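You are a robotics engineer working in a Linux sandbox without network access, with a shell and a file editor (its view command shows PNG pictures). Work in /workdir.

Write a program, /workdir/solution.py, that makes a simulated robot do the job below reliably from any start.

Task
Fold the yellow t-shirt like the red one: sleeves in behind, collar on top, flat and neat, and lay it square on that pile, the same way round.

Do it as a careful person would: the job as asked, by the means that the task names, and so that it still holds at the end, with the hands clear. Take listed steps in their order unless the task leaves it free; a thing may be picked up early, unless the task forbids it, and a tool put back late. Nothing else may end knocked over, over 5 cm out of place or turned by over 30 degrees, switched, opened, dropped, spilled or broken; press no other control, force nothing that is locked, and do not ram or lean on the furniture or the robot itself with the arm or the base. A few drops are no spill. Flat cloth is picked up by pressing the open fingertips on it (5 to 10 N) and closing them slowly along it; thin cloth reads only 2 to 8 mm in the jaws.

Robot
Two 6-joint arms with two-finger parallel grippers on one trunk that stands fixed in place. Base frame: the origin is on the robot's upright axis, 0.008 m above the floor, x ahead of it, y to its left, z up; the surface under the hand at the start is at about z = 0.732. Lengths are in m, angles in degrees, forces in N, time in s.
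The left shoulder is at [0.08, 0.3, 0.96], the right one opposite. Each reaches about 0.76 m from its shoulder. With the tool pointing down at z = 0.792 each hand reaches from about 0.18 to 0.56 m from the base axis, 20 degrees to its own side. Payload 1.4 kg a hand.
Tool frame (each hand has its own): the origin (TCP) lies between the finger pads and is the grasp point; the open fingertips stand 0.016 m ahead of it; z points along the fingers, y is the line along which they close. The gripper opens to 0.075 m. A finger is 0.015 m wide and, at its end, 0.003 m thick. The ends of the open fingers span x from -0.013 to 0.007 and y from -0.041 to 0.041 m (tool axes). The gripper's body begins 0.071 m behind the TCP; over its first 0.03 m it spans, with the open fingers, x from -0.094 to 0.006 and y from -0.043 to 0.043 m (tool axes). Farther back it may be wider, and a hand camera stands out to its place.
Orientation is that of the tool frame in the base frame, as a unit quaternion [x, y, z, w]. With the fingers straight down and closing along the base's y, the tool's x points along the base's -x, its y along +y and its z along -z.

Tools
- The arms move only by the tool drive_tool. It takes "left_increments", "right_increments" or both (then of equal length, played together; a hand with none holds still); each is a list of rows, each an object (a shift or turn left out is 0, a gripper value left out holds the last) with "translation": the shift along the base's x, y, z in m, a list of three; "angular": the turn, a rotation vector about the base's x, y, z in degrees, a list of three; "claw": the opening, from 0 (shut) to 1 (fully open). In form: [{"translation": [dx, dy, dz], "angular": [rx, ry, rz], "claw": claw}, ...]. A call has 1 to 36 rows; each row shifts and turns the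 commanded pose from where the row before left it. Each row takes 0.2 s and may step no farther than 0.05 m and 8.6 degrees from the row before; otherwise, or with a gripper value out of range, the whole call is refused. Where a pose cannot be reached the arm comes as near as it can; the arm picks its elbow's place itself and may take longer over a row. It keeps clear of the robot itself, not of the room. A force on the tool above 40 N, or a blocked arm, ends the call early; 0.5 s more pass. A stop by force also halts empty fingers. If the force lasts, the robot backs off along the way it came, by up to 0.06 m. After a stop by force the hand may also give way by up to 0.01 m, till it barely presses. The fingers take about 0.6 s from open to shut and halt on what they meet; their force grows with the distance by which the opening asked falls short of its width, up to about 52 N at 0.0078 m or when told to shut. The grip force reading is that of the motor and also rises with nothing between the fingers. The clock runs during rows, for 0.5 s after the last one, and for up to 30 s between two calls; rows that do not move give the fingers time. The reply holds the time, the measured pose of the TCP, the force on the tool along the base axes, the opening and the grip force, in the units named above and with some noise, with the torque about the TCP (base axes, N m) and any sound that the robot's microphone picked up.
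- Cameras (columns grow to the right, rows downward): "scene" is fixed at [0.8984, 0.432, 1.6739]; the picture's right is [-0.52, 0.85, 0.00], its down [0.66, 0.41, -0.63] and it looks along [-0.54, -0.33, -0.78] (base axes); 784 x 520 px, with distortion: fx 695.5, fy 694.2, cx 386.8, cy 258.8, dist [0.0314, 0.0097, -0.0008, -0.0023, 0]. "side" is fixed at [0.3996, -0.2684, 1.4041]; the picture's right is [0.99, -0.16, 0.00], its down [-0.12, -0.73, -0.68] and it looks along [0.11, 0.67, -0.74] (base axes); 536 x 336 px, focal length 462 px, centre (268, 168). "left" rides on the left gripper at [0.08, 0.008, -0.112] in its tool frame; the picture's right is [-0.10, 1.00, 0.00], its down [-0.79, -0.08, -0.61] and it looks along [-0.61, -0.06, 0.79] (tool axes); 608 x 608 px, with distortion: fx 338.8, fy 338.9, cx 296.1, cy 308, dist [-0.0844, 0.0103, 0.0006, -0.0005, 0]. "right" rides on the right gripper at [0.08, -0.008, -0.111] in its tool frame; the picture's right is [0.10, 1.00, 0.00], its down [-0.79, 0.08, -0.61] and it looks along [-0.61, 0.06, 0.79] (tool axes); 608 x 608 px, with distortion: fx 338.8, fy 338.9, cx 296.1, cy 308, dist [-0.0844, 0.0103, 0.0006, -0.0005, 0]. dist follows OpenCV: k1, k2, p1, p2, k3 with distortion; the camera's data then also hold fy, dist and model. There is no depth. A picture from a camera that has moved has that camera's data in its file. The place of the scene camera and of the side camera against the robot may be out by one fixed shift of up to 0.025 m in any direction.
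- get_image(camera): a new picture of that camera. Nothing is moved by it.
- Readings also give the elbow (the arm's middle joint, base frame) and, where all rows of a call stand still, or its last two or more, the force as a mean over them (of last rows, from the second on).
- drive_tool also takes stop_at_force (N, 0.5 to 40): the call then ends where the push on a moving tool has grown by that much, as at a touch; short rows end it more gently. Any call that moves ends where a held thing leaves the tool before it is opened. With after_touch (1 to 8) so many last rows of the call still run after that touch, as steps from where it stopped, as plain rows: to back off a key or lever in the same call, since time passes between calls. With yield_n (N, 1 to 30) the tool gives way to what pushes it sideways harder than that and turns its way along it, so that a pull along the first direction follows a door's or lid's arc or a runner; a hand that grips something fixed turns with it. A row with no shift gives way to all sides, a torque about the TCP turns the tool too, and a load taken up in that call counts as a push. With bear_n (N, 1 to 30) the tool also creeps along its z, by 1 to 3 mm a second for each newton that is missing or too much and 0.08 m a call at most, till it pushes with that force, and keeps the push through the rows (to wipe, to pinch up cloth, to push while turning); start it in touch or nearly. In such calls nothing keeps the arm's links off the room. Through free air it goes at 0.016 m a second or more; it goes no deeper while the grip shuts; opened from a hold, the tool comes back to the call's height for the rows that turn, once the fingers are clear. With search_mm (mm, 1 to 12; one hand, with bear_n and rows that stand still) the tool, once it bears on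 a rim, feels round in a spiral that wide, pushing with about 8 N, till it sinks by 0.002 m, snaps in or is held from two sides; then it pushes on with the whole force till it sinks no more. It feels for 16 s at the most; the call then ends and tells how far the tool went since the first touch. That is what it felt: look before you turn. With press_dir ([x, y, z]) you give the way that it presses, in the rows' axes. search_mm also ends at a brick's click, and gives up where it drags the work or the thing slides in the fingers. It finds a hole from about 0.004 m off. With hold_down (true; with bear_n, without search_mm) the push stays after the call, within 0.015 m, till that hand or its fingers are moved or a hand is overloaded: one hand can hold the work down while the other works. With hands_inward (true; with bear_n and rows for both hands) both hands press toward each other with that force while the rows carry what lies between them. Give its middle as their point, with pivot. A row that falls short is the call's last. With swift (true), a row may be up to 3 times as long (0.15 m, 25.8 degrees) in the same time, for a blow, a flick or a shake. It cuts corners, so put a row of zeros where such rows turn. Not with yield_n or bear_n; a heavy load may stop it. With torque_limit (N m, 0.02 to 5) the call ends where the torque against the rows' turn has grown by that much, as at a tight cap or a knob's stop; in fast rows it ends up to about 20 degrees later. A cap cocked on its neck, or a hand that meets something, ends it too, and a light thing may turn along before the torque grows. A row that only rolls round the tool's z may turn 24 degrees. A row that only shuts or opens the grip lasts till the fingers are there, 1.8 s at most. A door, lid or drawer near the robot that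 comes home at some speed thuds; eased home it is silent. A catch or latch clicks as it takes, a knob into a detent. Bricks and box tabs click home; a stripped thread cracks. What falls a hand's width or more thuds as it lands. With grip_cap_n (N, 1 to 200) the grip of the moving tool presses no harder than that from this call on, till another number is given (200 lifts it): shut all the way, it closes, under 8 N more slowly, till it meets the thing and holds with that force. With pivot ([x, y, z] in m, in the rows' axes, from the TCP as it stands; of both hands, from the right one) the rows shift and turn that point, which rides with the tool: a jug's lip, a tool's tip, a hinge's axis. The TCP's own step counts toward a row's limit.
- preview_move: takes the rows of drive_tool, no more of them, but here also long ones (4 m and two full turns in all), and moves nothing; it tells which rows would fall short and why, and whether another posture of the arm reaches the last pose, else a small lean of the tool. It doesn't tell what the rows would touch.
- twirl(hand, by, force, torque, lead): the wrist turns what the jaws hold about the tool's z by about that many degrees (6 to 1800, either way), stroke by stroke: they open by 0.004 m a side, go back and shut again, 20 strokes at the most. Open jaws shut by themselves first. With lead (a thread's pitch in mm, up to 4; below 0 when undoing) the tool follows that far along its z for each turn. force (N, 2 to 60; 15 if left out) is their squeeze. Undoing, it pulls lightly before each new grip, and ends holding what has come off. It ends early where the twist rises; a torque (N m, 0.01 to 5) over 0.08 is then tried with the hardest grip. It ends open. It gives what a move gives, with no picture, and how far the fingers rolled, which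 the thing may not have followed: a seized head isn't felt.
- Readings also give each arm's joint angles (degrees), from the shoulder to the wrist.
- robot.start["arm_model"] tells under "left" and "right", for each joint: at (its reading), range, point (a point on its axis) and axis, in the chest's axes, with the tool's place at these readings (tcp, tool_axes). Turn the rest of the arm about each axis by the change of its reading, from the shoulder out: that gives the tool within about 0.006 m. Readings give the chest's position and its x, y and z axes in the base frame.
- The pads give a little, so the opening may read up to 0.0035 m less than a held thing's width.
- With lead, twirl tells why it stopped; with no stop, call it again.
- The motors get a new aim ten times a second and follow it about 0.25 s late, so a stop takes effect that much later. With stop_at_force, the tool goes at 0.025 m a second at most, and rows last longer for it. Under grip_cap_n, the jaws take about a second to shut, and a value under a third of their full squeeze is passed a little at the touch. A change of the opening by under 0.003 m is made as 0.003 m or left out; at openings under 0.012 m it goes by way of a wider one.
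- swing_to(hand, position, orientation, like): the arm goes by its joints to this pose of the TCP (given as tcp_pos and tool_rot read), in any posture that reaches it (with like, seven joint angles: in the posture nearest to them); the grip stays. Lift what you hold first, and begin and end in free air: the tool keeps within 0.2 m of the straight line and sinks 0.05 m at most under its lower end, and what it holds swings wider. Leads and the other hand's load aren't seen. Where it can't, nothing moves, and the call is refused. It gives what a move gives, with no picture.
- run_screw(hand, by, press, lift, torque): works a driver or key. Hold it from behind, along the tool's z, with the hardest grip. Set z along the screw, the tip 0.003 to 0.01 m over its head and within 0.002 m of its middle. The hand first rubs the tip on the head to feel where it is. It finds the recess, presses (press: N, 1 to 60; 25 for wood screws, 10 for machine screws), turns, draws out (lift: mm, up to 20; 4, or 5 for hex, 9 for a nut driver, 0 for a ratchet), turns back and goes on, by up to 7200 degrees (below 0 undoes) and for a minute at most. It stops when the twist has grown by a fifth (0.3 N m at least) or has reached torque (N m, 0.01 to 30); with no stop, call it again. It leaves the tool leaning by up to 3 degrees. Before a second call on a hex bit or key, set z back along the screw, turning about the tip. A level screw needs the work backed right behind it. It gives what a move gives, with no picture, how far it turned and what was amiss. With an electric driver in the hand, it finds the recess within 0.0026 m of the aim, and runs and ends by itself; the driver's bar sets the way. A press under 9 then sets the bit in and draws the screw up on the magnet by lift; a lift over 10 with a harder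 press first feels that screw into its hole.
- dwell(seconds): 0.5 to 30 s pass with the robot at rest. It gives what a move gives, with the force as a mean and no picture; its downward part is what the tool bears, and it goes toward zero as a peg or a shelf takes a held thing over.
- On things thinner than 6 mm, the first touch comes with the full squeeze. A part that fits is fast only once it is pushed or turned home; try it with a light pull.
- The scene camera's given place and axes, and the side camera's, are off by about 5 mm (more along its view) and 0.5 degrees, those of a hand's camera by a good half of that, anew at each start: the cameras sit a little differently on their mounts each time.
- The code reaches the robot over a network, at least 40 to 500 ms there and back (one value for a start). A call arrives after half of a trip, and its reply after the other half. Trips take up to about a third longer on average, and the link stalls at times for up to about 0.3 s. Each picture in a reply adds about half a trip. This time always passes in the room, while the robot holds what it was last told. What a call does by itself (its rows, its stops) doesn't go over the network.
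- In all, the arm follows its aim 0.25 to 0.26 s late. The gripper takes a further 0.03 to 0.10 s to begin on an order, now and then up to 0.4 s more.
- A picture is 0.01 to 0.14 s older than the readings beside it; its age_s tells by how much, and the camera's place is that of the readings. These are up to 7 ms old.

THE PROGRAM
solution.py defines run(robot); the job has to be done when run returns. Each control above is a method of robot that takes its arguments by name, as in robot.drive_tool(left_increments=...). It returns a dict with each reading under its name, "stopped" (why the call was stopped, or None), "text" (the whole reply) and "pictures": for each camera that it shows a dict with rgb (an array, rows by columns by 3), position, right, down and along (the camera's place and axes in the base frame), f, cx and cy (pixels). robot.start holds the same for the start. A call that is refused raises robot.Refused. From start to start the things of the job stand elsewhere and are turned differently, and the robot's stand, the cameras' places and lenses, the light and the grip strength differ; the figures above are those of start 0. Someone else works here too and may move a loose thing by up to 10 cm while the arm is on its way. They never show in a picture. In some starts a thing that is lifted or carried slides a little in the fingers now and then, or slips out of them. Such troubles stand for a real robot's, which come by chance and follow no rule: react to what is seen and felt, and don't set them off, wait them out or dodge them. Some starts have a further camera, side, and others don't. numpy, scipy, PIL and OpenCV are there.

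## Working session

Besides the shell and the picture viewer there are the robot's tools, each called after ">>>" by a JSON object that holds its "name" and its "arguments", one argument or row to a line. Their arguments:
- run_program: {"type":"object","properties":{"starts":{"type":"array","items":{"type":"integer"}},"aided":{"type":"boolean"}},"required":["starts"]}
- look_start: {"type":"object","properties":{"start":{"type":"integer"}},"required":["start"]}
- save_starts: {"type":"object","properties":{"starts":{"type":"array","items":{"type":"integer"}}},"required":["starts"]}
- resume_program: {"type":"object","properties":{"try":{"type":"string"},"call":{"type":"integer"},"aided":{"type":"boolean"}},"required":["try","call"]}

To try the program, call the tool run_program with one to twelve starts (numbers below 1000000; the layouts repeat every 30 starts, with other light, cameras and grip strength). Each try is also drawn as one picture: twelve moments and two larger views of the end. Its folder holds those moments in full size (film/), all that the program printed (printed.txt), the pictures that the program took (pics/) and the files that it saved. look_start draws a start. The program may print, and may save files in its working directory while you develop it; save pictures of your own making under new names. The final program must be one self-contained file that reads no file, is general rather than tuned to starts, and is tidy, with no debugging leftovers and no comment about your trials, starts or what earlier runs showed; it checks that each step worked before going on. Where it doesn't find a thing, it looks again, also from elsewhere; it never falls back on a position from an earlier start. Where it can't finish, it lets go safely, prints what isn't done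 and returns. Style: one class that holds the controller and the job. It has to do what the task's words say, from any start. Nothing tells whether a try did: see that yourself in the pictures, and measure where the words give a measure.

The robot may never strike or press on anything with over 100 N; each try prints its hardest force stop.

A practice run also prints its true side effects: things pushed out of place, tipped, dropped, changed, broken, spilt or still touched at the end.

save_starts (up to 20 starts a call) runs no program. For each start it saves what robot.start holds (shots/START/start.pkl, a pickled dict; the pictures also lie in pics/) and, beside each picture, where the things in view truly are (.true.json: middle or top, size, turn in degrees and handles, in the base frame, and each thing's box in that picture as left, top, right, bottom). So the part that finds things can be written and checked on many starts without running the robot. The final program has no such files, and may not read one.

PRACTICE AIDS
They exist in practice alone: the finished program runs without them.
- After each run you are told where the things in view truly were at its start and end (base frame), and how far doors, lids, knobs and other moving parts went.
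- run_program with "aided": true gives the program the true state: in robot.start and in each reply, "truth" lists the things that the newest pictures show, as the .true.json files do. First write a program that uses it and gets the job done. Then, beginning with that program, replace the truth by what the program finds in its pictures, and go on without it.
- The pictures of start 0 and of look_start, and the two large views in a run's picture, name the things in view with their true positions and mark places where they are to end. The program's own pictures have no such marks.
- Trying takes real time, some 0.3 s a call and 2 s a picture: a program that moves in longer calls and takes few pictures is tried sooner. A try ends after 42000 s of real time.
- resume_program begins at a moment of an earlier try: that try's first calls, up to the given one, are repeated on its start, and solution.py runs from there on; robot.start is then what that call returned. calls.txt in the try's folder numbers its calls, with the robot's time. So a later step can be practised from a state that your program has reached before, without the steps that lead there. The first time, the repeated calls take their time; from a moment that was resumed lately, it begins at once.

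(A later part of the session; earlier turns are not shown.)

View /workdir/pics/m.png

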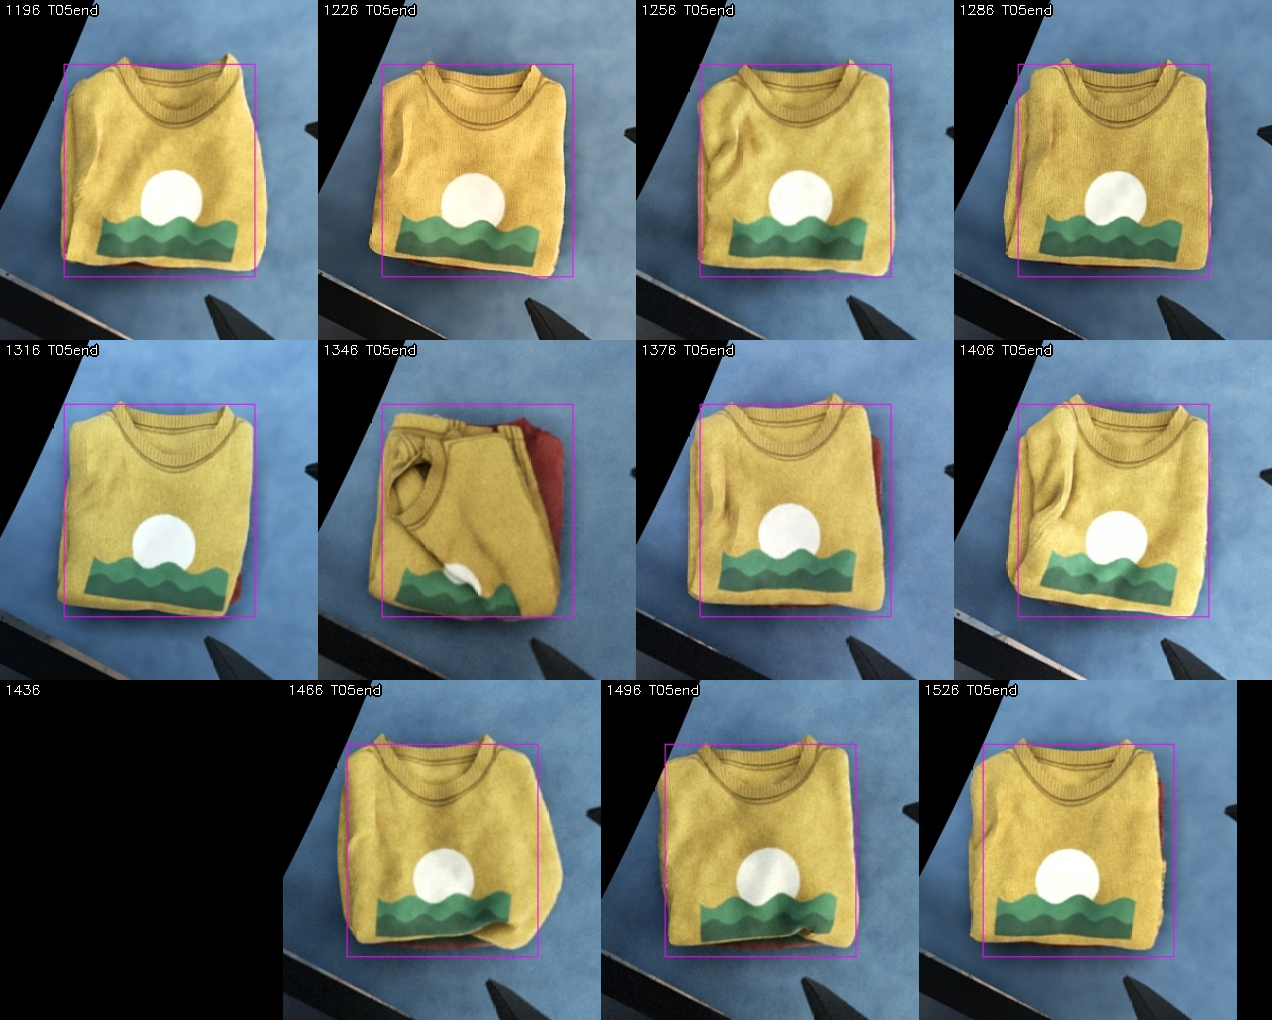

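```bash
cd /workdir && sed -n '/SHIRT/,$p' runs/069_start1436/log.txt | grep -vE "^travel|  r \[" | cut -c1-170 | head -44; echo; sed -n '/CARRY/,/END/p' runs/069_start1346/log.txt | cut -c1-170; grep -c PINCH runs/069_*/log.txt | tr '\n' ' ' | sed 's/runs.069_start//g; s/.log.txt//g'
```

```text
SHIRT 0.993 0.397
plan ('left', array([ 5., -5.,  0.]), array([ 5., -5.,  0.])) [0.0228 0.1546] (0.022, np.float64(0.1522774363852187))
    l [0.2156 0.2373 0.0686] err [ 3.3  3.9 -2.2] [ 0.9 -0.2 -0.4] F [0.8, -1.0, 0.6] w 0.0412 0.1 q [ 14   5 139  43  87  19]
pinch t=69.1 real=66 
    l [0.215  0.2369 0.0308] err [ 2.7  3.5 -2. ] [ 0.9 -0.3 -0.3] F [0.3, 0.2, 0.3] w 0.0412 0.1 q [ 15  13 142  33  87  19]
WRONG 0
pinch t=73.1 real=98 
    l [0.2161 0.2133 0.0169] err [ 4.6  3.8 -1.9] [ 0.8 -0.2 -0.1] F [-0.6, 0.5, -1.4] w 0.0 42.1 q [ 20  17 141  29  87  24]
PINCH 0.0
pinch t=74.5 real=107 
    l [0.2152 0.2356 0.005 ] err [ 2.9  2.2 -1.8] [ 0.8 -0.   0. ] F [0.7, -1.6, -1.1] w 0.041 0.1 q [ 15  19 143  26  87  19]
pinch t=75.7 real=113 
    l [0.2163 0.236  0.0686] err [ 4.   2.6 -2.2] [ 0.6 -0.4  0.1] F [0.7, -0.5, -1.4] w 0.041 0.1 q [ 14   5 139  43  87  19]
    l [0.2854 0.2145 0.3165] err [ 5.4  4.5 -2.3] [ 0.5 -0.5  0.5] F [-1.0, 1.2, -2.7] w 0.0746 0.1 q [ 19 -10  92  82  87  -6]
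follow [0.1999 0.0881 0.7412] 4.083267989846382
plan ('left', array([ 4., -5.,  0.]), array([ 4., -5.,  0.])) [0.023  0.1523] (0.022, np.float64(0.1522774363852187))
    l [0.2166 0.239  0.0689] err [ 4.2  4.  -1.9] [ 0.9 -0.1 -0.4] F [2.1, 0.2, 0.9] w 0.0452 0.1 q [ 14   6 138  44  87  18]
pinch t=84.7 real=121 
    l [0.2157 0.2392 0.0307] err [ 3.3  4.1 -2.1] [ 0.9 -0.1 -0.1] F [-0.3, 0.2, 0.6] w 0.0452 0.1 q [ 14  13 142  33  87  18]
WRONG 95
pinch t=86.1 real=122 
    l [0.2168 0.2383 0.0682] err [ 4.4  3.2 -2.5] [ 0.9 -0.1  0.2] F [0.1, -0.2, -1.6] w 0.0452 0.0 q [ 14   6 138  43  87  18]
    l [0.286  0.2126 0.3176] err [ 6.   2.6 -1.2] [ 0.4 -0.6  0.3] F [0.4, 0.1, -0.4] w 0.0748 0.0 q [ 20 -10  92  82  87  -5]
follow [0.1999 0.0881 0.7412] 4.083346353117301
plan ('left', array([ 4., -5.,  0.]), array([ 4., -5.,  0.])) [0.0231 0.1543] (0.022, np.float64(0.1522774363852187))
    l [0.2164 0.2385 0.0684] err [ 3.8  3.4 -2.3] [ 1.  -0.1 -0.1] F [-0.2, 1.2, -0.2] w 0.0494 0.1 q [ 14   6 138  43  87  18]
pinch t=95.0 real=129 
    l [0.216  0.2387 0.0312] err [ 3.4  3.6 -1.6] [ 1.  -0.1  0.3] F [0.2, 0.0, 0.3] w 0.0494 0.1 q [ 14  13 142  33  87  18]
WRONG 107
pinch t=96.4 real=131 
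    l [0.2161 0.2384 0.0684] err [ 3.6  3.3 -2.4] [ 0.9 -0.3  0.3] F [-0.5, -1.1, -1.2] w 0.0494 0.0 q [ 14   6 139  43  87  18]
    l [0.2849 0.2123 0.3167] err [ 4.9  2.3 -2.2] [ 0.3 -0.6  0.2] F [-0.7, 0.3, -0.9] w 0.0746 0.1 q [ 20 -10  92  82  87  -5]
follow [0.1999 0.0881 0.7412] 4.083363387133733
plan ('left', array([ 4., -5.,  0.]), array([ 4., -5.,  0.])) [0.023  0.1523] (0.022, np.float64(0.1522774363852187))
    l [0.215  0.2355 0.069 ] err [ 2.4  4.4 -1.8] [ 1.2  0.1 -0.3] F [-1.7, 0.5, 0.6] w 0.0536 0.0 q [ 15   6 138  44  87  19]
pinch t=105.6 real=139 
    l [0.2161 0.235  0.0316] err [ 3.4  3.9 -1.2] [ 1.1 -0.1 -0.3] F [-0.4, -0.7, 0.2] w 0.0536 0.0 q [ 15  13 142  33  87  19]
WRONG 51
pinch t=107.0 real=140 
    l [0.2172 0.2352 0.0683] err [ 4.5  4.1 -2.5] [ 0.9 -0.2  0.2] F [-0.7, -0.5, -0.2] w 0.0536 0.1 q [ 15   6 138  43  87  19]
    l [0.2841 0.2138 0.3166] err [ 4.1  3.8 -2.2] [ 0.3 -0.7  0.4] F [0.0, 1.2, -1.9] w 0.075 0.0 q [ 19 -10  93  82  87  -6]
follow [0.1999 0.0881 0.7412] 4.0833987810502625
withdraw t=111.6 real=145 
    l [0.2842 0.2138 0.3167] err [ 4.2  3.8 -2.2] [ 0.3 -0.7  0.4] F [-0.4, 0.6, -1.8] w 0.075 0.2 q [ 19 -10  93  82  87  -6]

CARRY 20 28 40
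travel t=204.2 real=651 
    r [0.4498 0.0031 0.0972] err [ 1.1  0.5 -2.7] [-0.6  0.2 -0.2] F [0.8, -0.1, 1.4] w 0.0621 0.0 q [18 45 96  7 31 41]
WRONG 0
scoop t=209.6 real=690 
    r [0.4603 0.0605 0.0147] err [1.3 0.5 0.2] [ 0.6 -0.3  0. ] F [0.7, 0.4, 0.1] w 0.0083 18.3 q [ 26  56 109 -42  51  73]
HELD 0.0083 18.3
WRONG 0
GAP 54 61
carry t=213.0 real=742 
    r [ 0.2772 -0.1946  0.1103] err [-0.4 -0.3 -2.2] [-0.3  0.2 -0.2] F [2.6, -0.1, 0.0] w 0.008 16.1 q [  6  -7 140  33  62  -1]
carry t=216.3 real=801 
    r [ 0.3545 -0.3537  0.1396] err [ 0.7 -0.3 -1. ] [ 0.1 -0.3 -0.4] F [1.4, -1.4, 0.3] w 0.008 16.4 q [ -3 -15 142  21  92 -45]
carry t=219.3 real=855 
    r [ 0.3175 -0.2641  0.0655] err [-0.1 -0.6 -3.5] [ 0.4 -0.4 -0.5] F [0.4, -1.8, 1.1] w 0.008 16.3 q [ 42  21 140  18 139   1]
lay_on_pile t=222.4 real=886 
    r [ 0.2626 -0.2082  0.1316] err [ 1.1 -0.2 -2.9] [ 0.2 -0.5 -0.2] F [-0.3, -1.5, -1.3] w 0.04 0.1 q [ 60  16 128  57 136  28]
travel t=227.9 real=889 
    r [ 0.3103 -0.3691  0.2406] err [ 0.4 -0.2 -2. ] [-0.2  0.2  0. ] F [0.9, 0.8, -0.7] w 0.0749 0.1 q [-34   5  99  82  76  66]
TOP end top 0.100 0.25 [[0.103, -0.362], [0.124, -0.433], [0.037, -0.396], [0.041, -0.441], [0.122, -0.392]]
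END [3 2] -1 [200 183] [-98 104 -89  94]
1196:5 1226:6 1256:6 1286:6 1316:5 1346:6 1376:6 1406:6 1436:1 1466:7 1496:6 1526:5 
```

```bash
cd /workdir && cat exp.py && cat src/a_head.py && cat src/b_3job.py
```

```text
SHOW=()
BASE=dict(LASTW=0.3,RAISE=0,GRIP_DEPTH=0.056,GRIP_AHEAD=0.024,LANDING=np.array([0.001,0.010,0.069]))
A=dict(); B=dict(LAYING_DIP=34); C=dict(RAISE=0.0012)
V={1196+30*i:v for i,v in enumerate([A]*4+[B]*4+[C]*4)}
def resumed(c):
    c.finish_off(); c.withdraw()
"""Folds a t-shirt that lies back up and lays it on a pile of folded ones.

Both sides are turned in, which leaves a strip. Its hem is laid on the shoulders, which leaves a packet. That is
turned over onto the pile, collar on top. Lengths are in m, forces in N, angles in degrees (joints: radians).
"""
import re
from contextlib import suppress
from itertools import product
from types import SimpleNamespace as Record

import cv2
import numpy as np
from scipy.ndimage import map_coordinates
from scipy.optimize import minimize
from scipy.spatial.transform import Rotation

UP = np.array([0.0, 0.0, 1.0])
SIDE = {"left": 1, "right": -1}
OTHER = {"left": "right", "right": "left"}

OPEN = 0.075                                        # widest opening of the jaws
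TIP = np.array([-0.003, 0.0, 0.016])                # between the fingertips, tool frame
CAMERA = np.array([0.083, 0.0, -0.127])             # from the fingertips, tool axes
STIFFNESS = np.array([80.0, 80, 80, 10, 10, 10])    # of the joints, N m / rad
STICTION = np.radians([0.13, 0.38, 0.38, 0.2, 0.25, 0.25])
TRUNK_EDGE = np.array([0.095, 0.0, -0.065])         # its upper front edge, from an arm's first joint
HAND_BALLS = np.array([[0.085, 0, -0.135, 0.032], [-0.045, 0.02, -0.105, 0.04], [-0.045, -0.02, -0.105, 0.04],
                       [0, 0, -0.147, 0.06], [0, 0, -0.04, 0.032]])     # from the fingertips, with radius
LEANS = sorted(product(range(-32, 61, 4), (0, -8, 8)), key=lambda lean: abs(lean[0]) + 2 * abs(lean[1]))
# What is fitted for each arm: joint zeros, sags, shift of the arm, shift and turn of its camera.
FIT_SPREAD = [0.01] * 3 + [0.05, 0.03, 0.035] + [0.002] * 3 + [0.03] * 3 + [0.003, 0.003, 0.006] + [0.005] * 3

FULL_STRETCH = 0.72                                 # how far a hand can work from its arm's first joint
FOLD_INSET = 0.0065                                 # of a side's fold line, from the pile's half width
HEM_CLEAR = 0.236                                   # least x at which both hands can take the hem
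HEM_BITE = 0.021                                    # how much of the hem is pinched
HEM_SHORT = 0.028                                   # the hem is laid so far short of the collar's end
HEM_SHIFT = 0.004                                   # and so far to the left
HEM_STRETCH = 0.004                                 # each hand goes so far outward, to keep it taut
GRIP_AHEAD = 0.026                                  # of the packet's middle, where its weight balances
GRIP_DEPTH = 0.048                                  # how far the fingers go in over the packet's side
GAPE = 0.062                                        # their opening meanwhile
LANDING = np.array([0.001, 0.008, 0.069])           # of the fingertips, from their place on a packet on the table
LAYING_DIP = 24                                     # steeper fingers crease the packet as they lay it down
LONGEST_STROKE = 0.027                              # of the fingertips on the pile; the cloth goes half as far
SQUARE_ENOUGH = 0.018                               # distance of the shirt's corners from the pile's
SHIRT_WEIGHT = 1.3
# The packet's way across the pile. Each waypoint: the share of the way from the landing place to the pile's right
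# edge; the height in lengths of what hangs from the fingers; the hand's lean (see flipped); the share of its twist.
APPROACH = ((-0.64, 0.34, 0.4, 0),)
TURN_OVER = ((0, 0.56, 0.3, 0), (0.7, 0.76, 0.2, 0.5), (1.02, 0.925, 0.05, 1), (0.91, 0.81, -0.25, 0.85),
             (0.67, 0.56, -0.45, 0.5))
LAY_DOWN = ((0.4, 0.3, -0.73, 0.17), (0.2, 0.1, -0.93, 0), (0, 0, -1, 0))

PACKET_RIM = 0.015                                  # height of the folded shirt's outline
PILE_RIM = 0.035                                    # height of the top shirt's outline
PILE_TOP = 0.041
PILE_FRINGE = np.array([0.012, 0.006])              # what its outline loses to shade and at the collar's points
TABLE_BLUE = np.array([0.71, 1.0, 1.28])            # red, green and blue of the table top, at its coldest
CELL = 0.002                                        # of the top-down map
MAP_X, MAP_Y = np.meshgrid(np.arange(0.9, 0.08, -CELL), np.arange(0.7, -0.8, -CELL), indexing="ij")


def heading(degrees):
    return np.array([np.cos(np.radians(degrees)), np.sin(np.radians(degrees)), 0.0])


def bearing(vector):
    return np.degrees(np.arctan2(vector[1], vector[0]))


def wrap(degrees):
    return (degrees + 180) % 360 - 180


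def attitude(yaw, pitch=0.0, roll=0.0):
    """Fingers down, hand facing yaw; they lean ahead by pitch and to its left by roll."""
    return Rotation.from_euler("ZXY", [yaw, roll, -pitch], degrees=True).as_matrix() * [-1, 1, -1]


def flipped(yaw, skew, dip, lean):
    """The hand on a packet that lies to its left (lean 1), hangs from it (0) or lies to its right (-1)."""
    return Rotation.from_euler("Z", yaw, degrees=True).as_matrix() @ Rotation.from_euler(
        "XYX", [90 * lean, -skew, -dip * lean], degrees=True).as_matrix() * [-1, 1, -1]


def turn(rotvec):
    return cv2.Rodrigues(np.asarray(rotvec, float))[0]


def turn_between(start, end):
    return Rotation.from_matrix(end @ start.T).as_rotvec()


def pose(tip, axes, width, press=0.0, rows=1):
    """A waypoint: true fingertip place, tool axes, opening, downward push in N, fewest rows."""
    return Record(tip=np.array(tip, float), axes=axes, width=width, press=press, rows=rows)


def frame(origin, yaw):
    """A level frame: u runs along yaw (hem to collar), v to the left of it."""
    return Record(origin=np.array(origin, float), yaw=yaw, axes=np.array([heading(yaw), heading(yaw + 90), UP]))


def spot(within, u, v, z=0.0):
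    return within.origin + np.array([u, v, z]) @ within.axes


def local(within, points):
    return ((points - within.origin) @ within.axes[:2].T).T


def clearance(mask):
    """How far each cell of a map mask lies inside it."""
    return cv2.distanceTransform(mask.astype(np.uint8), cv2.DIST_L2, 5) * CELL


def map_distance(point):
    return np.hypot(MAP_X - point[0], MAP_Y - point[1])


class ShirtFolder:
    def __init__(self, robot):
        self.robot = robot
        self.reading = robot.start
        self.table = 0.74
        self.bare_table = np.zeros(MAP_X.shape, np.uint8)
        self.table_top = self.cloth = self.shirt = self.cut = self.pile = None
        self.arms = {hand: self.build_arm(hand) for hand in SIDE}
        for hand in SIDE:
            self.resync(hand)

    # ------------------------------------------------------------------ kinematics

    def build_arm(self, hand):
        model = self.robot.start["arm_model"][hand]
        chest = np.array(self.robot.start["chest position"])
        used = [i for i, axis in enumerate(model["axis"]) if np.linalg.norm(axis) > 0.5]
        axis = np.array(model["axis"])[used]
        axes = Rotation.from_matrix(np.array(model["tool_axes"]).T).as_matrix()
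        return Record(used=used, at=np.radians(model["at"])[used], range=np.radians(model["range"])[used],
                      point=np.array(model["point"])[used] + chest,
                      axis=axis / np.linalg.norm(axis, axis=1)[:, None],
                      tip=np.array(model["tcp"]) + chest + axes @ TIP, axes=axes,
                      fit=np.zeros(18), way=np.zeros(6), width=OPEN, adrift=False)

    def joints(self, hand):
        return np.radians(self.reading[hand + "_joint angles"])[self.arms[hand].used]

    def forward(self, hand, q):
        """Fingertip, tool axes, Jacobian at the fingertip and the joints' places."""
        arm = self.arms[hand]
        rot, shift, points, axes = np.eye(3), np.zeros(3), np.zeros((6, 3)), np.zeros((6, 3))
        for i in range(6):
            points[i], axes[i] = rot @ arm.point[i] + shift, rot @ arm.axis[i]
            rot = rot @ turn(arm.axis[i] * (q[i] - arm.at[i]))
            shift = points[i] - rot @ arm.point[i]
        tip = rot @ arm.tip + shift
        return tip, rot @ arm.axes, np.vstack([np.cross(axes, tip - points).T, axes.T]), points

    def inverse(self, hand, tip, axes, q=None):
        """True joint angles for a true pose, and whether they reach it."""
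        arm = self.arms[hand]
        tip = tip - arm.fit[9:12]
        if q is None:
            swing = np.radians(bearing(tip - arm.point[0])) * arm.axis[0, 2]
            q = np.r_[swing, np.radians([35, 90, 40, 90, 0])]
        weight = np.array([1, 1, 1, 0.2, 0.2, 0.2])
        for _ in range(25):
            at, at_axes, jacobian, _ = self.forward(hand, q)
            error = np.r_[tip - at, turn_between(at_axes, axes)] * weight
            if np.linalg.norm(error) < 2e-4:
                return q, True
            jacobian = jacobian * weight[:, None]
            step = np.linalg.solve(jacobian.T @ jacobian + 1e-4 * np.eye(6), jacobian.T @ error)
            q = np.clip(q + step * min(1, 0.5 / np.abs(step).max()), *arm.range.T)
        return q, False

    def error_terms(self, hand, q):
        """Maps six zero errors and three sags under gravity to the joints' errors."""
        tip, _, jacobian, points = self.forward(hand, q)
        masses = np.array([1.0, 0.6, 0.4, 0.4, 0.6])
        centres = np.vstack([points[2:], (tip + points[5]) / 2])
        terms = np.eye(6, 9)
        for j in (1, 2, 3):
            lever = masses[j - 1:] @ (centres[j - 1:] - points[j])
            terms[j, 5 + j] = np.cross(lever, -9.8 * UP) @ jacobian[3:, j]
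        return terms

    def joint_error(self, hand, q):
        return self.error_terms(hand, q) @ self.arms[hand].fit[:9]

    def twist_terms(self, hand, q, point):
        """Maps the joints' errors and a shift of the arm to the shift and turn of a point on the tool."""
        _, _, jacobian, points = self.forward(hand, q)
        by_joint = np.vstack([np.cross(jacobian[3:].T, point - points).T, jacobian[3:]])
        return np.c_[by_joint @ self.error_terms(hand, q), np.eye(6, 3)]

    def true_pose(self, hand):
        axes = Rotation.from_quat(self.reading[hand + "_tool_rot"]).as_matrix()
        tip = self.reading[hand + "_tcp_pos"] + axes @ TIP
        twist = self.twist_terms(hand, self.joints(hand), tip) @ self.arms[hand].fit[:12]
        return pose(tip + twist[:3], turn(twist[3:]) @ axes, self.arms[hand].width)

    def comfortable(self, hand, tip, axes):
        """Whether a pose is reached well inside the joints' ranges and clear of the trunk."""
        arm = self.arms[hand]
        if np.linalg.norm(tip - 0.18 * axes[:, 2] - arm.point[0]) > 0.57:
            return False
        q, reached = self.inverse(hand, tip, axes)
        q = q - self.joint_error(hand, q)
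        low, high = arm.range.T + np.radians([[5, 5, 22, 5, 12, 4], [-5, -5, -12, -4, -12, -4]])
        if not reached or np.any(q < low) or np.any(q > high):
            return False
        tip, axes = self.forward(hand, q)[:2]
        balls = tip + HAND_BALLS[:, :3] @ axes.T - arm.point[0]
        from_trunk = np.linalg.norm(np.maximum(balls - TRUNK_EDGE, 0)[:, ::2], axis=1)
        from_shoulder = np.linalg.norm(balls[:, :2], axis=1)
        return bool(np.all(from_trunk > HAND_BALLS[:, 3]) and np.all(from_shoulder > 2.8 * HAND_BALLS[:, 3]))

    # ---------------------------------------------------------------------- motion

    def resync(self, hand, way=0.0):
        """Works the commanded pose out from the measured one, which lags by friction the way the joints went."""
        arm, q = self.arms[hand], self.joints(hand)
        lag = self.forward(hand, q)[2] @ (STICTION * way)
        arm.command = (self.reading[hand + "_tcp_pos"] + lag[:3],
                       turn(lag[3:]) @ Rotation.from_quat(self.reading[hand + "_tool_rot"]).as_matrix())
        arm.goal, arm.q, arm.way = self.true_pose(hand), q + self.joint_error(hand, q), way

    def anchor(self, hand):
        """Gives the commanded pose outright, so that the robot's and this program's agree exactly."""
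        arm = self.arms[hand]
        with suppress(self.robot.Refused):
            self.reading = self.robot.swing_to(
                hand=hand, position=arm.command[0].tolist(), like=list(self.reading[hand + "_joint angles"]),
                orientation=Rotation.from_matrix(arm.command[1]).as_quat().tolist())
            arm.adrift = False

    def row_to(self, hand, goal):
        """One row toward a true pose, allowing for joint errors, friction and the push asked."""
        arm = self.arms[hand]
        q, _ = self.inverse(hand, goal.tip, goal.axes, arm.q)
        arm.way = np.clip(arm.way + (q - arm.q) / np.radians(0.4), -1, 1)
        tip, axes, jacobian, _ = self.forward(hand, q)
        aim = q - self.joint_error(hand, q) + STICTION * arm.way - goal.press * jacobian[2] / STIFFNESS
        aim_tip, aim_axes = self.forward(hand, aim)[:2]
        axes = aim_axes @ axes.T @ goal.axes
        tcp = goal.tip - arm.fit[9:12] + aim_tip - tip - axes @ TIP
        shift, spin = tcp - arm.command[0], turn_between(arm.command[1], axes)
        shift *= min(1, 0.0495 / (np.linalg.norm(shift) + 1e-9))
        spin *= min(1, np.radians(8.5) / (np.linalg.norm(spin) + 1e-9))
        row = {"translation": shift.tolist(), "angular": np.degrees(spin).tolist()}
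        if goal.width != arm.width:
            row["claw"] = float(np.clip(goal.width / OPEN, 0, 1))
        arm.command = (arm.command[0] + shift, turn(spin) @ arm.command[1])
        arm.q, arm.goal, arm.width, goal.way = q, goal, goal.width, arm.way
        return row

    def move(self, paths, step=0.035, patience=0):
        """Plays a list of waypoints for each hand named; False at a stop or after more short rows than patience."""
        goals = {hand: [self.arms[hand].goal] for hand in paths}
        for ends in zip(*paths.values()):
            starts = [part[-1] for part in goals.values()]
            spins = [turn_between(a.axes, b.axes) for a, b in zip(starts, ends)]
            count = int(np.ceil(max(max(np.linalg.norm(b.tip - a.tip) / step, np.degrees(np.linalg.norm(s)) / 7.5,
                                        b.rows) for a, b, s in zip(starts, ends, spins))))
            for part, a, b, spin in zip(goals.values(), starts, ends, spins):
                part += [pose(a.tip + t * (b.tip - a.tip), turn(t * spin) @ a.axes, a.width + t * (b.width - a.width),
                              a.press + t * (b.press - a.press)) for t in np.linspace(0, 1, count + 1)[1:]]
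        first, total = 1, max(map(len, goals.values()))
        while first < total:
            self.reading = self.robot.drive_tool(**{
                hand + "_increments": [self.row_to(hand, goal) for goal in part[first:first + 36]]
                for hand, part in goals.items()})
            stopped = self.reading["stopped"]
< truncated lines 284-598 >
...-------------------------------------------------- folding in half

    def draw_away(self, far):
        """Slides the strip away from the robot by its neck."""
        places = [spot(self.shirt, self.cut.length - 0.035 + u, 0) for u in np.linspace(0, far, 5)]
        hand = "left" if places[-1][1] > 0 else "right"
        outward = attitude(bearing(places[-1] - self.arms[hand].point[0]), 10)
        self.slide(hand, places, self.reach(hand, places[-1] + 0.03 * UP, outward, 0).axes)
        self.note("DRAW", round(far, 3), self.shirt.origin[0].round(3))

    def hem_corners(self):
        """Where each hand is to take the strip's hem."""
        u, v = self.outline()
        across = {hand: side * ((side * v[u < u.min() + 0.04]).max() - 0.024) for hand, side in SIDE.items()}
        return {hand: spot(self.shirt, u[np.abs(v - at) < 0.01].min(), at) for hand, at in across.items()}

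    def take_hem(self):
        """Pinches both corners of the hem, once they lie clear of the trunk and the table's edge; returns the grips."""
        misses = 0
        for _ in range(7):
            corners = self.hem_corners()
            both = np.array(list(corners.values()))
            from_edge = self.on_map(clearance(self.table_top), both).min()
            lacking = max(HEM_CLEAR - both[:, 0].min(), 0.016 - from_edge) + 0.004 * misses
            if lacking > 0:
                self.draw_away(lacking + 0.028)
                continue
            pitch = 25 + max(0, 220 * (0.135 - np.linalg.norm(corners["left"] - corners["right"])))
            grips = [next(filter(None, (self.plan_grip(
                hand, corner, self.shirt.yaw - SIDE[hand] * slant, HEM_BITE + 0.003 * min(misses, 3),
                corner + (0.52 - corner[0]) * self.shirt.axes[0] + 0.03 * UP, SIDE[hand] * (slant + 10),
                np.arange(pitch, 56, 5), -90 * SIDE[hand]) for slant in (10, 20, 0, 30, -10))), None)
                for hand, corner in corners.items()]
            self.note("plan", [grip and (grip.first.round(), grip.last.round()) for grip in grips])
            if all(grips) and self.pinch(grips, 2.5 + 0.3 * misses):
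                self.seen("hem", "left", "right")
                return grips
            misses += 1
            self.track(self.outline())
        raise RuntimeError("the hem can't be picked up")

    def sight_collar(self):
        """(u, v) of the middle of the collar's end as the hands see it while they hold the hem over it, or None."""
        self.rest()
        views = [self.picture(hand) for hand in SIDE]
        u, v = local(self.shirt, self.places(np.argwhere(self.patch(views, "yellow", 0.005))))
        end = np.max(u[np.abs(v) < 0.08], initial=0)
        shoulders = v[(u > end - 0.035) & (np.abs(v) < 0.13)]
        if len(shoulders) and abs(np.ptp(shoulders) - self.pile.size[1]) < 0.05:
            return end, (shoulders.max() + shoulders.min()) / 2
        return None

    def fold_in_half(self):
        """Lifts the hem, which draws the collar within reach, and lays it on the shoulders; returns the place."""
        for _ in range(3):
            grips = self.take_hem()
            ahead = self.shirt.axes[0]
            draw = np.clip(spot(self.shirt, self.cut.length, 0)[0] - 0.54, 0, 0.2)
            back = np.clip(min(grip.inner[0] for grip in grips) - HEM_CLEAR - 0.005, 0, draw)
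            rise = np.interp(draw - back, [0, 0.025, 0.07, 0.105], [0.085, 0.125, 0.18, 0.22])
            half = np.linalg.norm(grips[0].inner - grips[1].inner) / 2 + HEM_STRETCH

            def path(grip, collar_u, collar_v):
                start = grip.inner - back * ahead
                end = spot(self.shirt, collar_u - HEM_SHORT - HEM_BITE, collar_v + HEM_SHIFT + SIDE[grip.hand] * half)
                lift = [self.reach(grip.hand, start + z * UP, attitude(*grip.first), 0) for z in (0.04, rise)]
                return lift + self.arc(grip, start + rise * UP, end + 0.03 * UP, 0.13)

            over = self.move({grip.hand: path(grip, self.cut.length - draw, 0)[:7] for grip in grips}, 0.025, 8)
            if over and all(map(self.holding, SIDE)):
                collar = self.sight_collar() or self.sight_collar() or (self.cut.length - draw, 0)
                self.note("MID", round(collar[0] - self.cut.length + draw, 3), round(collar[1], 3))
                self.move({grip.hand: path(grip, *collar)[7:] for grip in grips}, 0.02, 8)
                self.seen("laid", "left", "right", "scene")
                self.let_go(SIDE, ahead)
                self.travel({hand: pose([0.4, 0.25 * side, self.table + 0.2], attitude(-45 * side, 15), OPEN)
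                             for hand, side in SIDE.items()})
                return spot(self.shirt, collar[0] - self.cut.length / 4, collar[1], PACKET_RIM)
            self.move({grip.hand: [self.reach(grip.hand, grip.inner + z * UP, attitude(*grip.first), 0)
                                   for z in (0.08, 0.015)] for grip in grips}, 0.025, 8)
            self.let_go(SIDE, -0.4 * ahead)
            known = self.outline()
            self.track(known[:, known[0] > self.cut.length / 2])
            self.draw_away(max(0, self.outline()[0].min()) + 0.02)
        raise RuntimeError("the hem keeps slipping from the fingers")

    # ----------------------------------------------------------------- onto the pile

    def least_dip(self, tip, yaw, skew, lean, dips):
        """The flattest of dips at which the right hand can slide to tip and back out; infinite if none."""
        out = 0.06 * heading(yaw - lean * (90 + skew)) + 0.02 * UP
        return next((dip for dip in dips if all(self.comfortable("right", at, flipped(yaw, skew, dip, lean))
                                                for at in (tip, tip + out))), np.inf)

    def plan_scoop(self, packet):
        """Where the right hand takes the packet's side, and at which skew, so that it can also lay it down."""
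        u, v = local(packet, self.rim(self.cloth))
        sides = v[np.abs(u - GRIP_AHEAD) < 0.04]
        out = -sides.min() - GRIP_DEPTH
        hold = spot(packet, GRIP_AHEAD, -out, 0.01)
        # The packet falls back a little as it is swung round to the left.
        landing = spot(self.pile, *LANDING + [GRIP_AHEAD + 0.00013 * wrap(self.pile.yaw - packet.yaw), out, 0])
        # While the packet hangs over the pile's right edge, a skew brings the wrist toward the shoulder.
        shoulder = local(self.pile, self.arms["right"].point[0]) - [GRIP_AHEAD, -self.pile.size[1] / 2]
        skews = [skew for skew in range(-15, 66, 5)
                 if skew <= 0 or np.linalg.norm(shoulder + [0.18 * np.sin(np.radians(skew)), 0]) > 0.12]
        plans = [Record(skew=skew, out=out, hang=sides.max() + out, landing=landing,
                        dip=self.least_dip(hold, packet.yaw, skew, 1, range(28, 60, 4)),
                        last_dip=self.least_dip(landing, self.pile.yaw, skew, -1, range(20, 80, 4)))
                 for skew in skews]
        plan = min(plans, key=lambda it: 0.35 * abs(it.skew - 20) + it.dip + LASTW * it.last_dip)
        if plan.dip + plan.last_dip == np.inf:
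            raise RuntimeError("the folded shirt or the pile is out of reach")
        plan.landing[2] += np.clip(RAISE * (plan.last_dip - LAYING_DIP), 0, 0.025)
        self.note("CARRY", plan.skew, plan.dip, plan.last_dip)
        return plan

    def scoop(self, place):
        """Slides a finger under the packet's right side and shuts on all its layers; returns it and the plan."""
        glide = 0.0025
        for attempt in range(5):
            self.find_pile()
            packet = self.measure_packet(place, self.shirt.yaw)
            self.top("packet", packet, 0.015, half=(0.16, 0.15))
            self.note("PACKET", (1000 * packet.size).astype(int), round(packet.yaw - self.shirt.yaw, 1))
            if np.abs(packet.size - self.pile.size).max() > 0.08:
                raise RuntimeError("the shirt hasn't folded to the size of the pile")
            place = spot(packet, 0, 0, PACKET_RIM)
            plan = self.plan_scoop(packet)
            # Pushed along the table at a skew, the fingertip jams: it goes in square and swivels under the cloth.
            inward, aslant = packet.axes[1], heading(packet.yaw + 90 - plan.skew)
            square, skewed = (flipped(packet.yaw, skew, plan.dip, 1) for skew in (0, plan.skew))
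            hold = spot(packet, GRIP_AHEAD, -plan.out, glide)
            under = hold - 0.03 * aslant + 0.02 * inward
            beside = under - (GRIP_DEPTH + 0.016 + (under - hold) @ inward) * inward
            above = self.jaw(beside + 0.07 * UP, square, GAPE)
            if not (self.travel({"right": above})
                    and self.unmoved("right", "yellow", self.cloth, beside + 0.01 * UP, 0.12)):
                continue
            shut = self.move({"right": [
                self.jaw(beside + 0.01 * UP, square, GAPE), self.jaw(beside, square, GAPE, 1),
                self.jaw(under, square, GAPE, 1, rows=6),
                self.jaw(hold - 0.01 * aslant + 0.002 * UP, skewed, GAPE, rows=1),
                self.jaw(hold + 0.005 * UP, skewed, 0, rows=5), self.jaw(hold + 0.012 * UP, skewed, 0)]}, patience=2)
            self.seen("held", "right")
            self.note("HELD", self.reading["right_grip_width"], self.reading["right_finger_force"])
            if not shut or not self.holding("right", 0.005 - 0.0005 * attempt):
                glide += -0.001 if shut else 0.004
            elif attempt > 1 or self.unmoved("left", "red", self.pile.mask, spot(self.pile, 0, 0, 0.03), 0.16, 0.13):
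                return packet, plan
            self.move({"right": [self.jaw(at + 0.005 * UP, axes, GAPE) for at, axes in
                                 [(hold, skewed), (under, square)] * shut + [(beside, square)]] + [above]}, patience=6)
        raise RuntimeError("the folded shirt can't be picked up whole")

    def across_pile(self, plan, waypoints, rows=2):
        """Poses of the right hand for waypoints of the packet's way across the pile."""
        pile, path = self.pile, []
        for far, high, lean, share in waypoints:
            # The folded end lags behind. A twist about the hem brings it level, while the hem stays on the pile.
            twist = share * (32 - 0.35 * max(plan.skew, 15))
            right = far * (plan.out + pile.size[1] / 2) + 0.06 * np.sin(np.radians(twist))
            axes = flipped(pile.yaw + twist, plan.skew, min(plan.last_dip, LAYING_DIP), lean)
            goal = self.reach("right", plan.landing + high * plan.hang * UP - right * pile.axes[1], axes, 0,
                              -high * SHIRT_WEIGHT, rows)
            swung_ahead = max(0, -goal.axes @ axes.T @ UP @ pile.axes[0])
            goal.tip -= high * (0.014 + 0.08 * swung_ahead) * pile.axes[0]
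            path.append(goal)
        return path

    def carry(self, path):
        """Takes the packet through waypoints; True if it is still held."""
        done = self.move({"right": path}, step=0.047, patience=8)
        held = self.holding("right", 0.002)
        if held and not done:
            raise RuntimeError("the arm was stopped on its way to the pile")
        return held

    def draw_to_pile(self, place):
        """Drags the packet up to the pile by its side, while the left hand's camera watches; returns the plan."""
        post = np.array([0.34, 0.28, 1.06])
        for _ in range(3):
            self.travel({"left": self.reach("left", post, attitude(bearing(self.pile.origin - post), 30), OPEN)})
            packet, plan = self.scoop(place)
            lift = [self.reach("right", spot(packet, GRIP_AHEAD, left - plan.out, z),
                               flipped(packet.yaw, plan.skew, plan.dip, lean), 0)
                    for left, z, lean in ((0.005, 0.05, 0.75), (0, 0.095, 0.5))]
            if self.carry(lift + self.across_pile(plan, APPROACH)):
                return plan
            self.survey()
            place = self.rim(self.cloth).mean(0) + PACKET_RIM * UP
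        raise RuntimeError("the folded shirt keeps slipping from the fingers")

    def lay_on_pile(self, plan):
        """Turns the packet over like a page, which brings the collar on top.

        Its lower edge keeps to the pile throughout, for the side fold would drop open if it hung free.
        """
        if not (self.carry(self.across_pile(plan, TURN_OVER)) and self.carry(self.across_pile(plan, LAY_DOWN, 4))):
            raise RuntimeError("the folded shirt slipped from the fingers over the pile")
        axes = self.arms["right"].goal.axes
        out = (GRIP_DEPTH + 0.03) / np.cos(np.radians(plan.skew)) * heading(self.pile.yaw + 90 + plan.skew)
        self.move({"right": [self.jaw(plan.landing + by, axes, 0.04, rows=4) for by in (0, out, out + 0.05 * UP)]},
                  patience=8)

    def finish_off(self):
        """Pats the shirt flat, strokes it into place if need be, and makes sure that it lies square on the pile."""
        pile = self.pile
        top, size = spot(pile, 0, 0, PILE_TOP + PACKET_RIM), pile.size + PILE_FRINGE
        packet = goal = self.measure_packet(top, pile.yaw)
        for attempt in range(4):
            if attempt:
                # The top layer slides ahead of the others, so a shift is made good only in part at first.
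                goal = frame(packet.origin + (0.4 + 0.2 * attempt) * (pile.origin - packet.origin), pile.yaw)
                self.pat(packet, goal, 3.5)
            self.pat(goal, goal, 7)
            packet = self.measure_packet(top, pile.yaw)
            off = max(np.linalg.norm(spot(packet, *corner) - spot(pile, *corner))
                      for corner in product(*np.outer(size, [-0.5, 0.5])))
            self.note("OFF", round(1000 * off))
            if not SQUARE_ENOUGH < off < 0.08:
                break
        self.note("DONE")
        points = local(pile, self.rim(self.cloth))
        edges = np.array([points.max(1), -points.min(1)]) - size / 2
        if np.abs(packet.size - size).max() > 0.025:
            raise RuntimeError("the shirt on the pile hasn't the size of the others")
        if np.abs(edges).max() > 0.025 or abs(packet.yaw - pile.yaw) > 10:
            raise RuntimeError("the shirt doesn't lie square on the pile")

    # --------------------------------------------------------------------- the job

    def do_job(self):
        try:
            views = self.calibrate()
            self.map_table(views)
            self.pile = self.measure_pile(views)
            self.find_pile()
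            self.find_shirt()
            self.fold_sides()
            place = self.fold_in_half()
            plan = self.draw_to_pile(place)
            self.lay_on_pile(plan)
            self.finish_off()
        except (RuntimeError, ValueError, self.robot.Refused) as trouble:
            print(f"Not done: the shirt doesn't lie neatly folded on the pile ({trouble}).")
        finally:
            self.withdraw()


def run(robot):
    ShirtFolder(robot).do_job()
```

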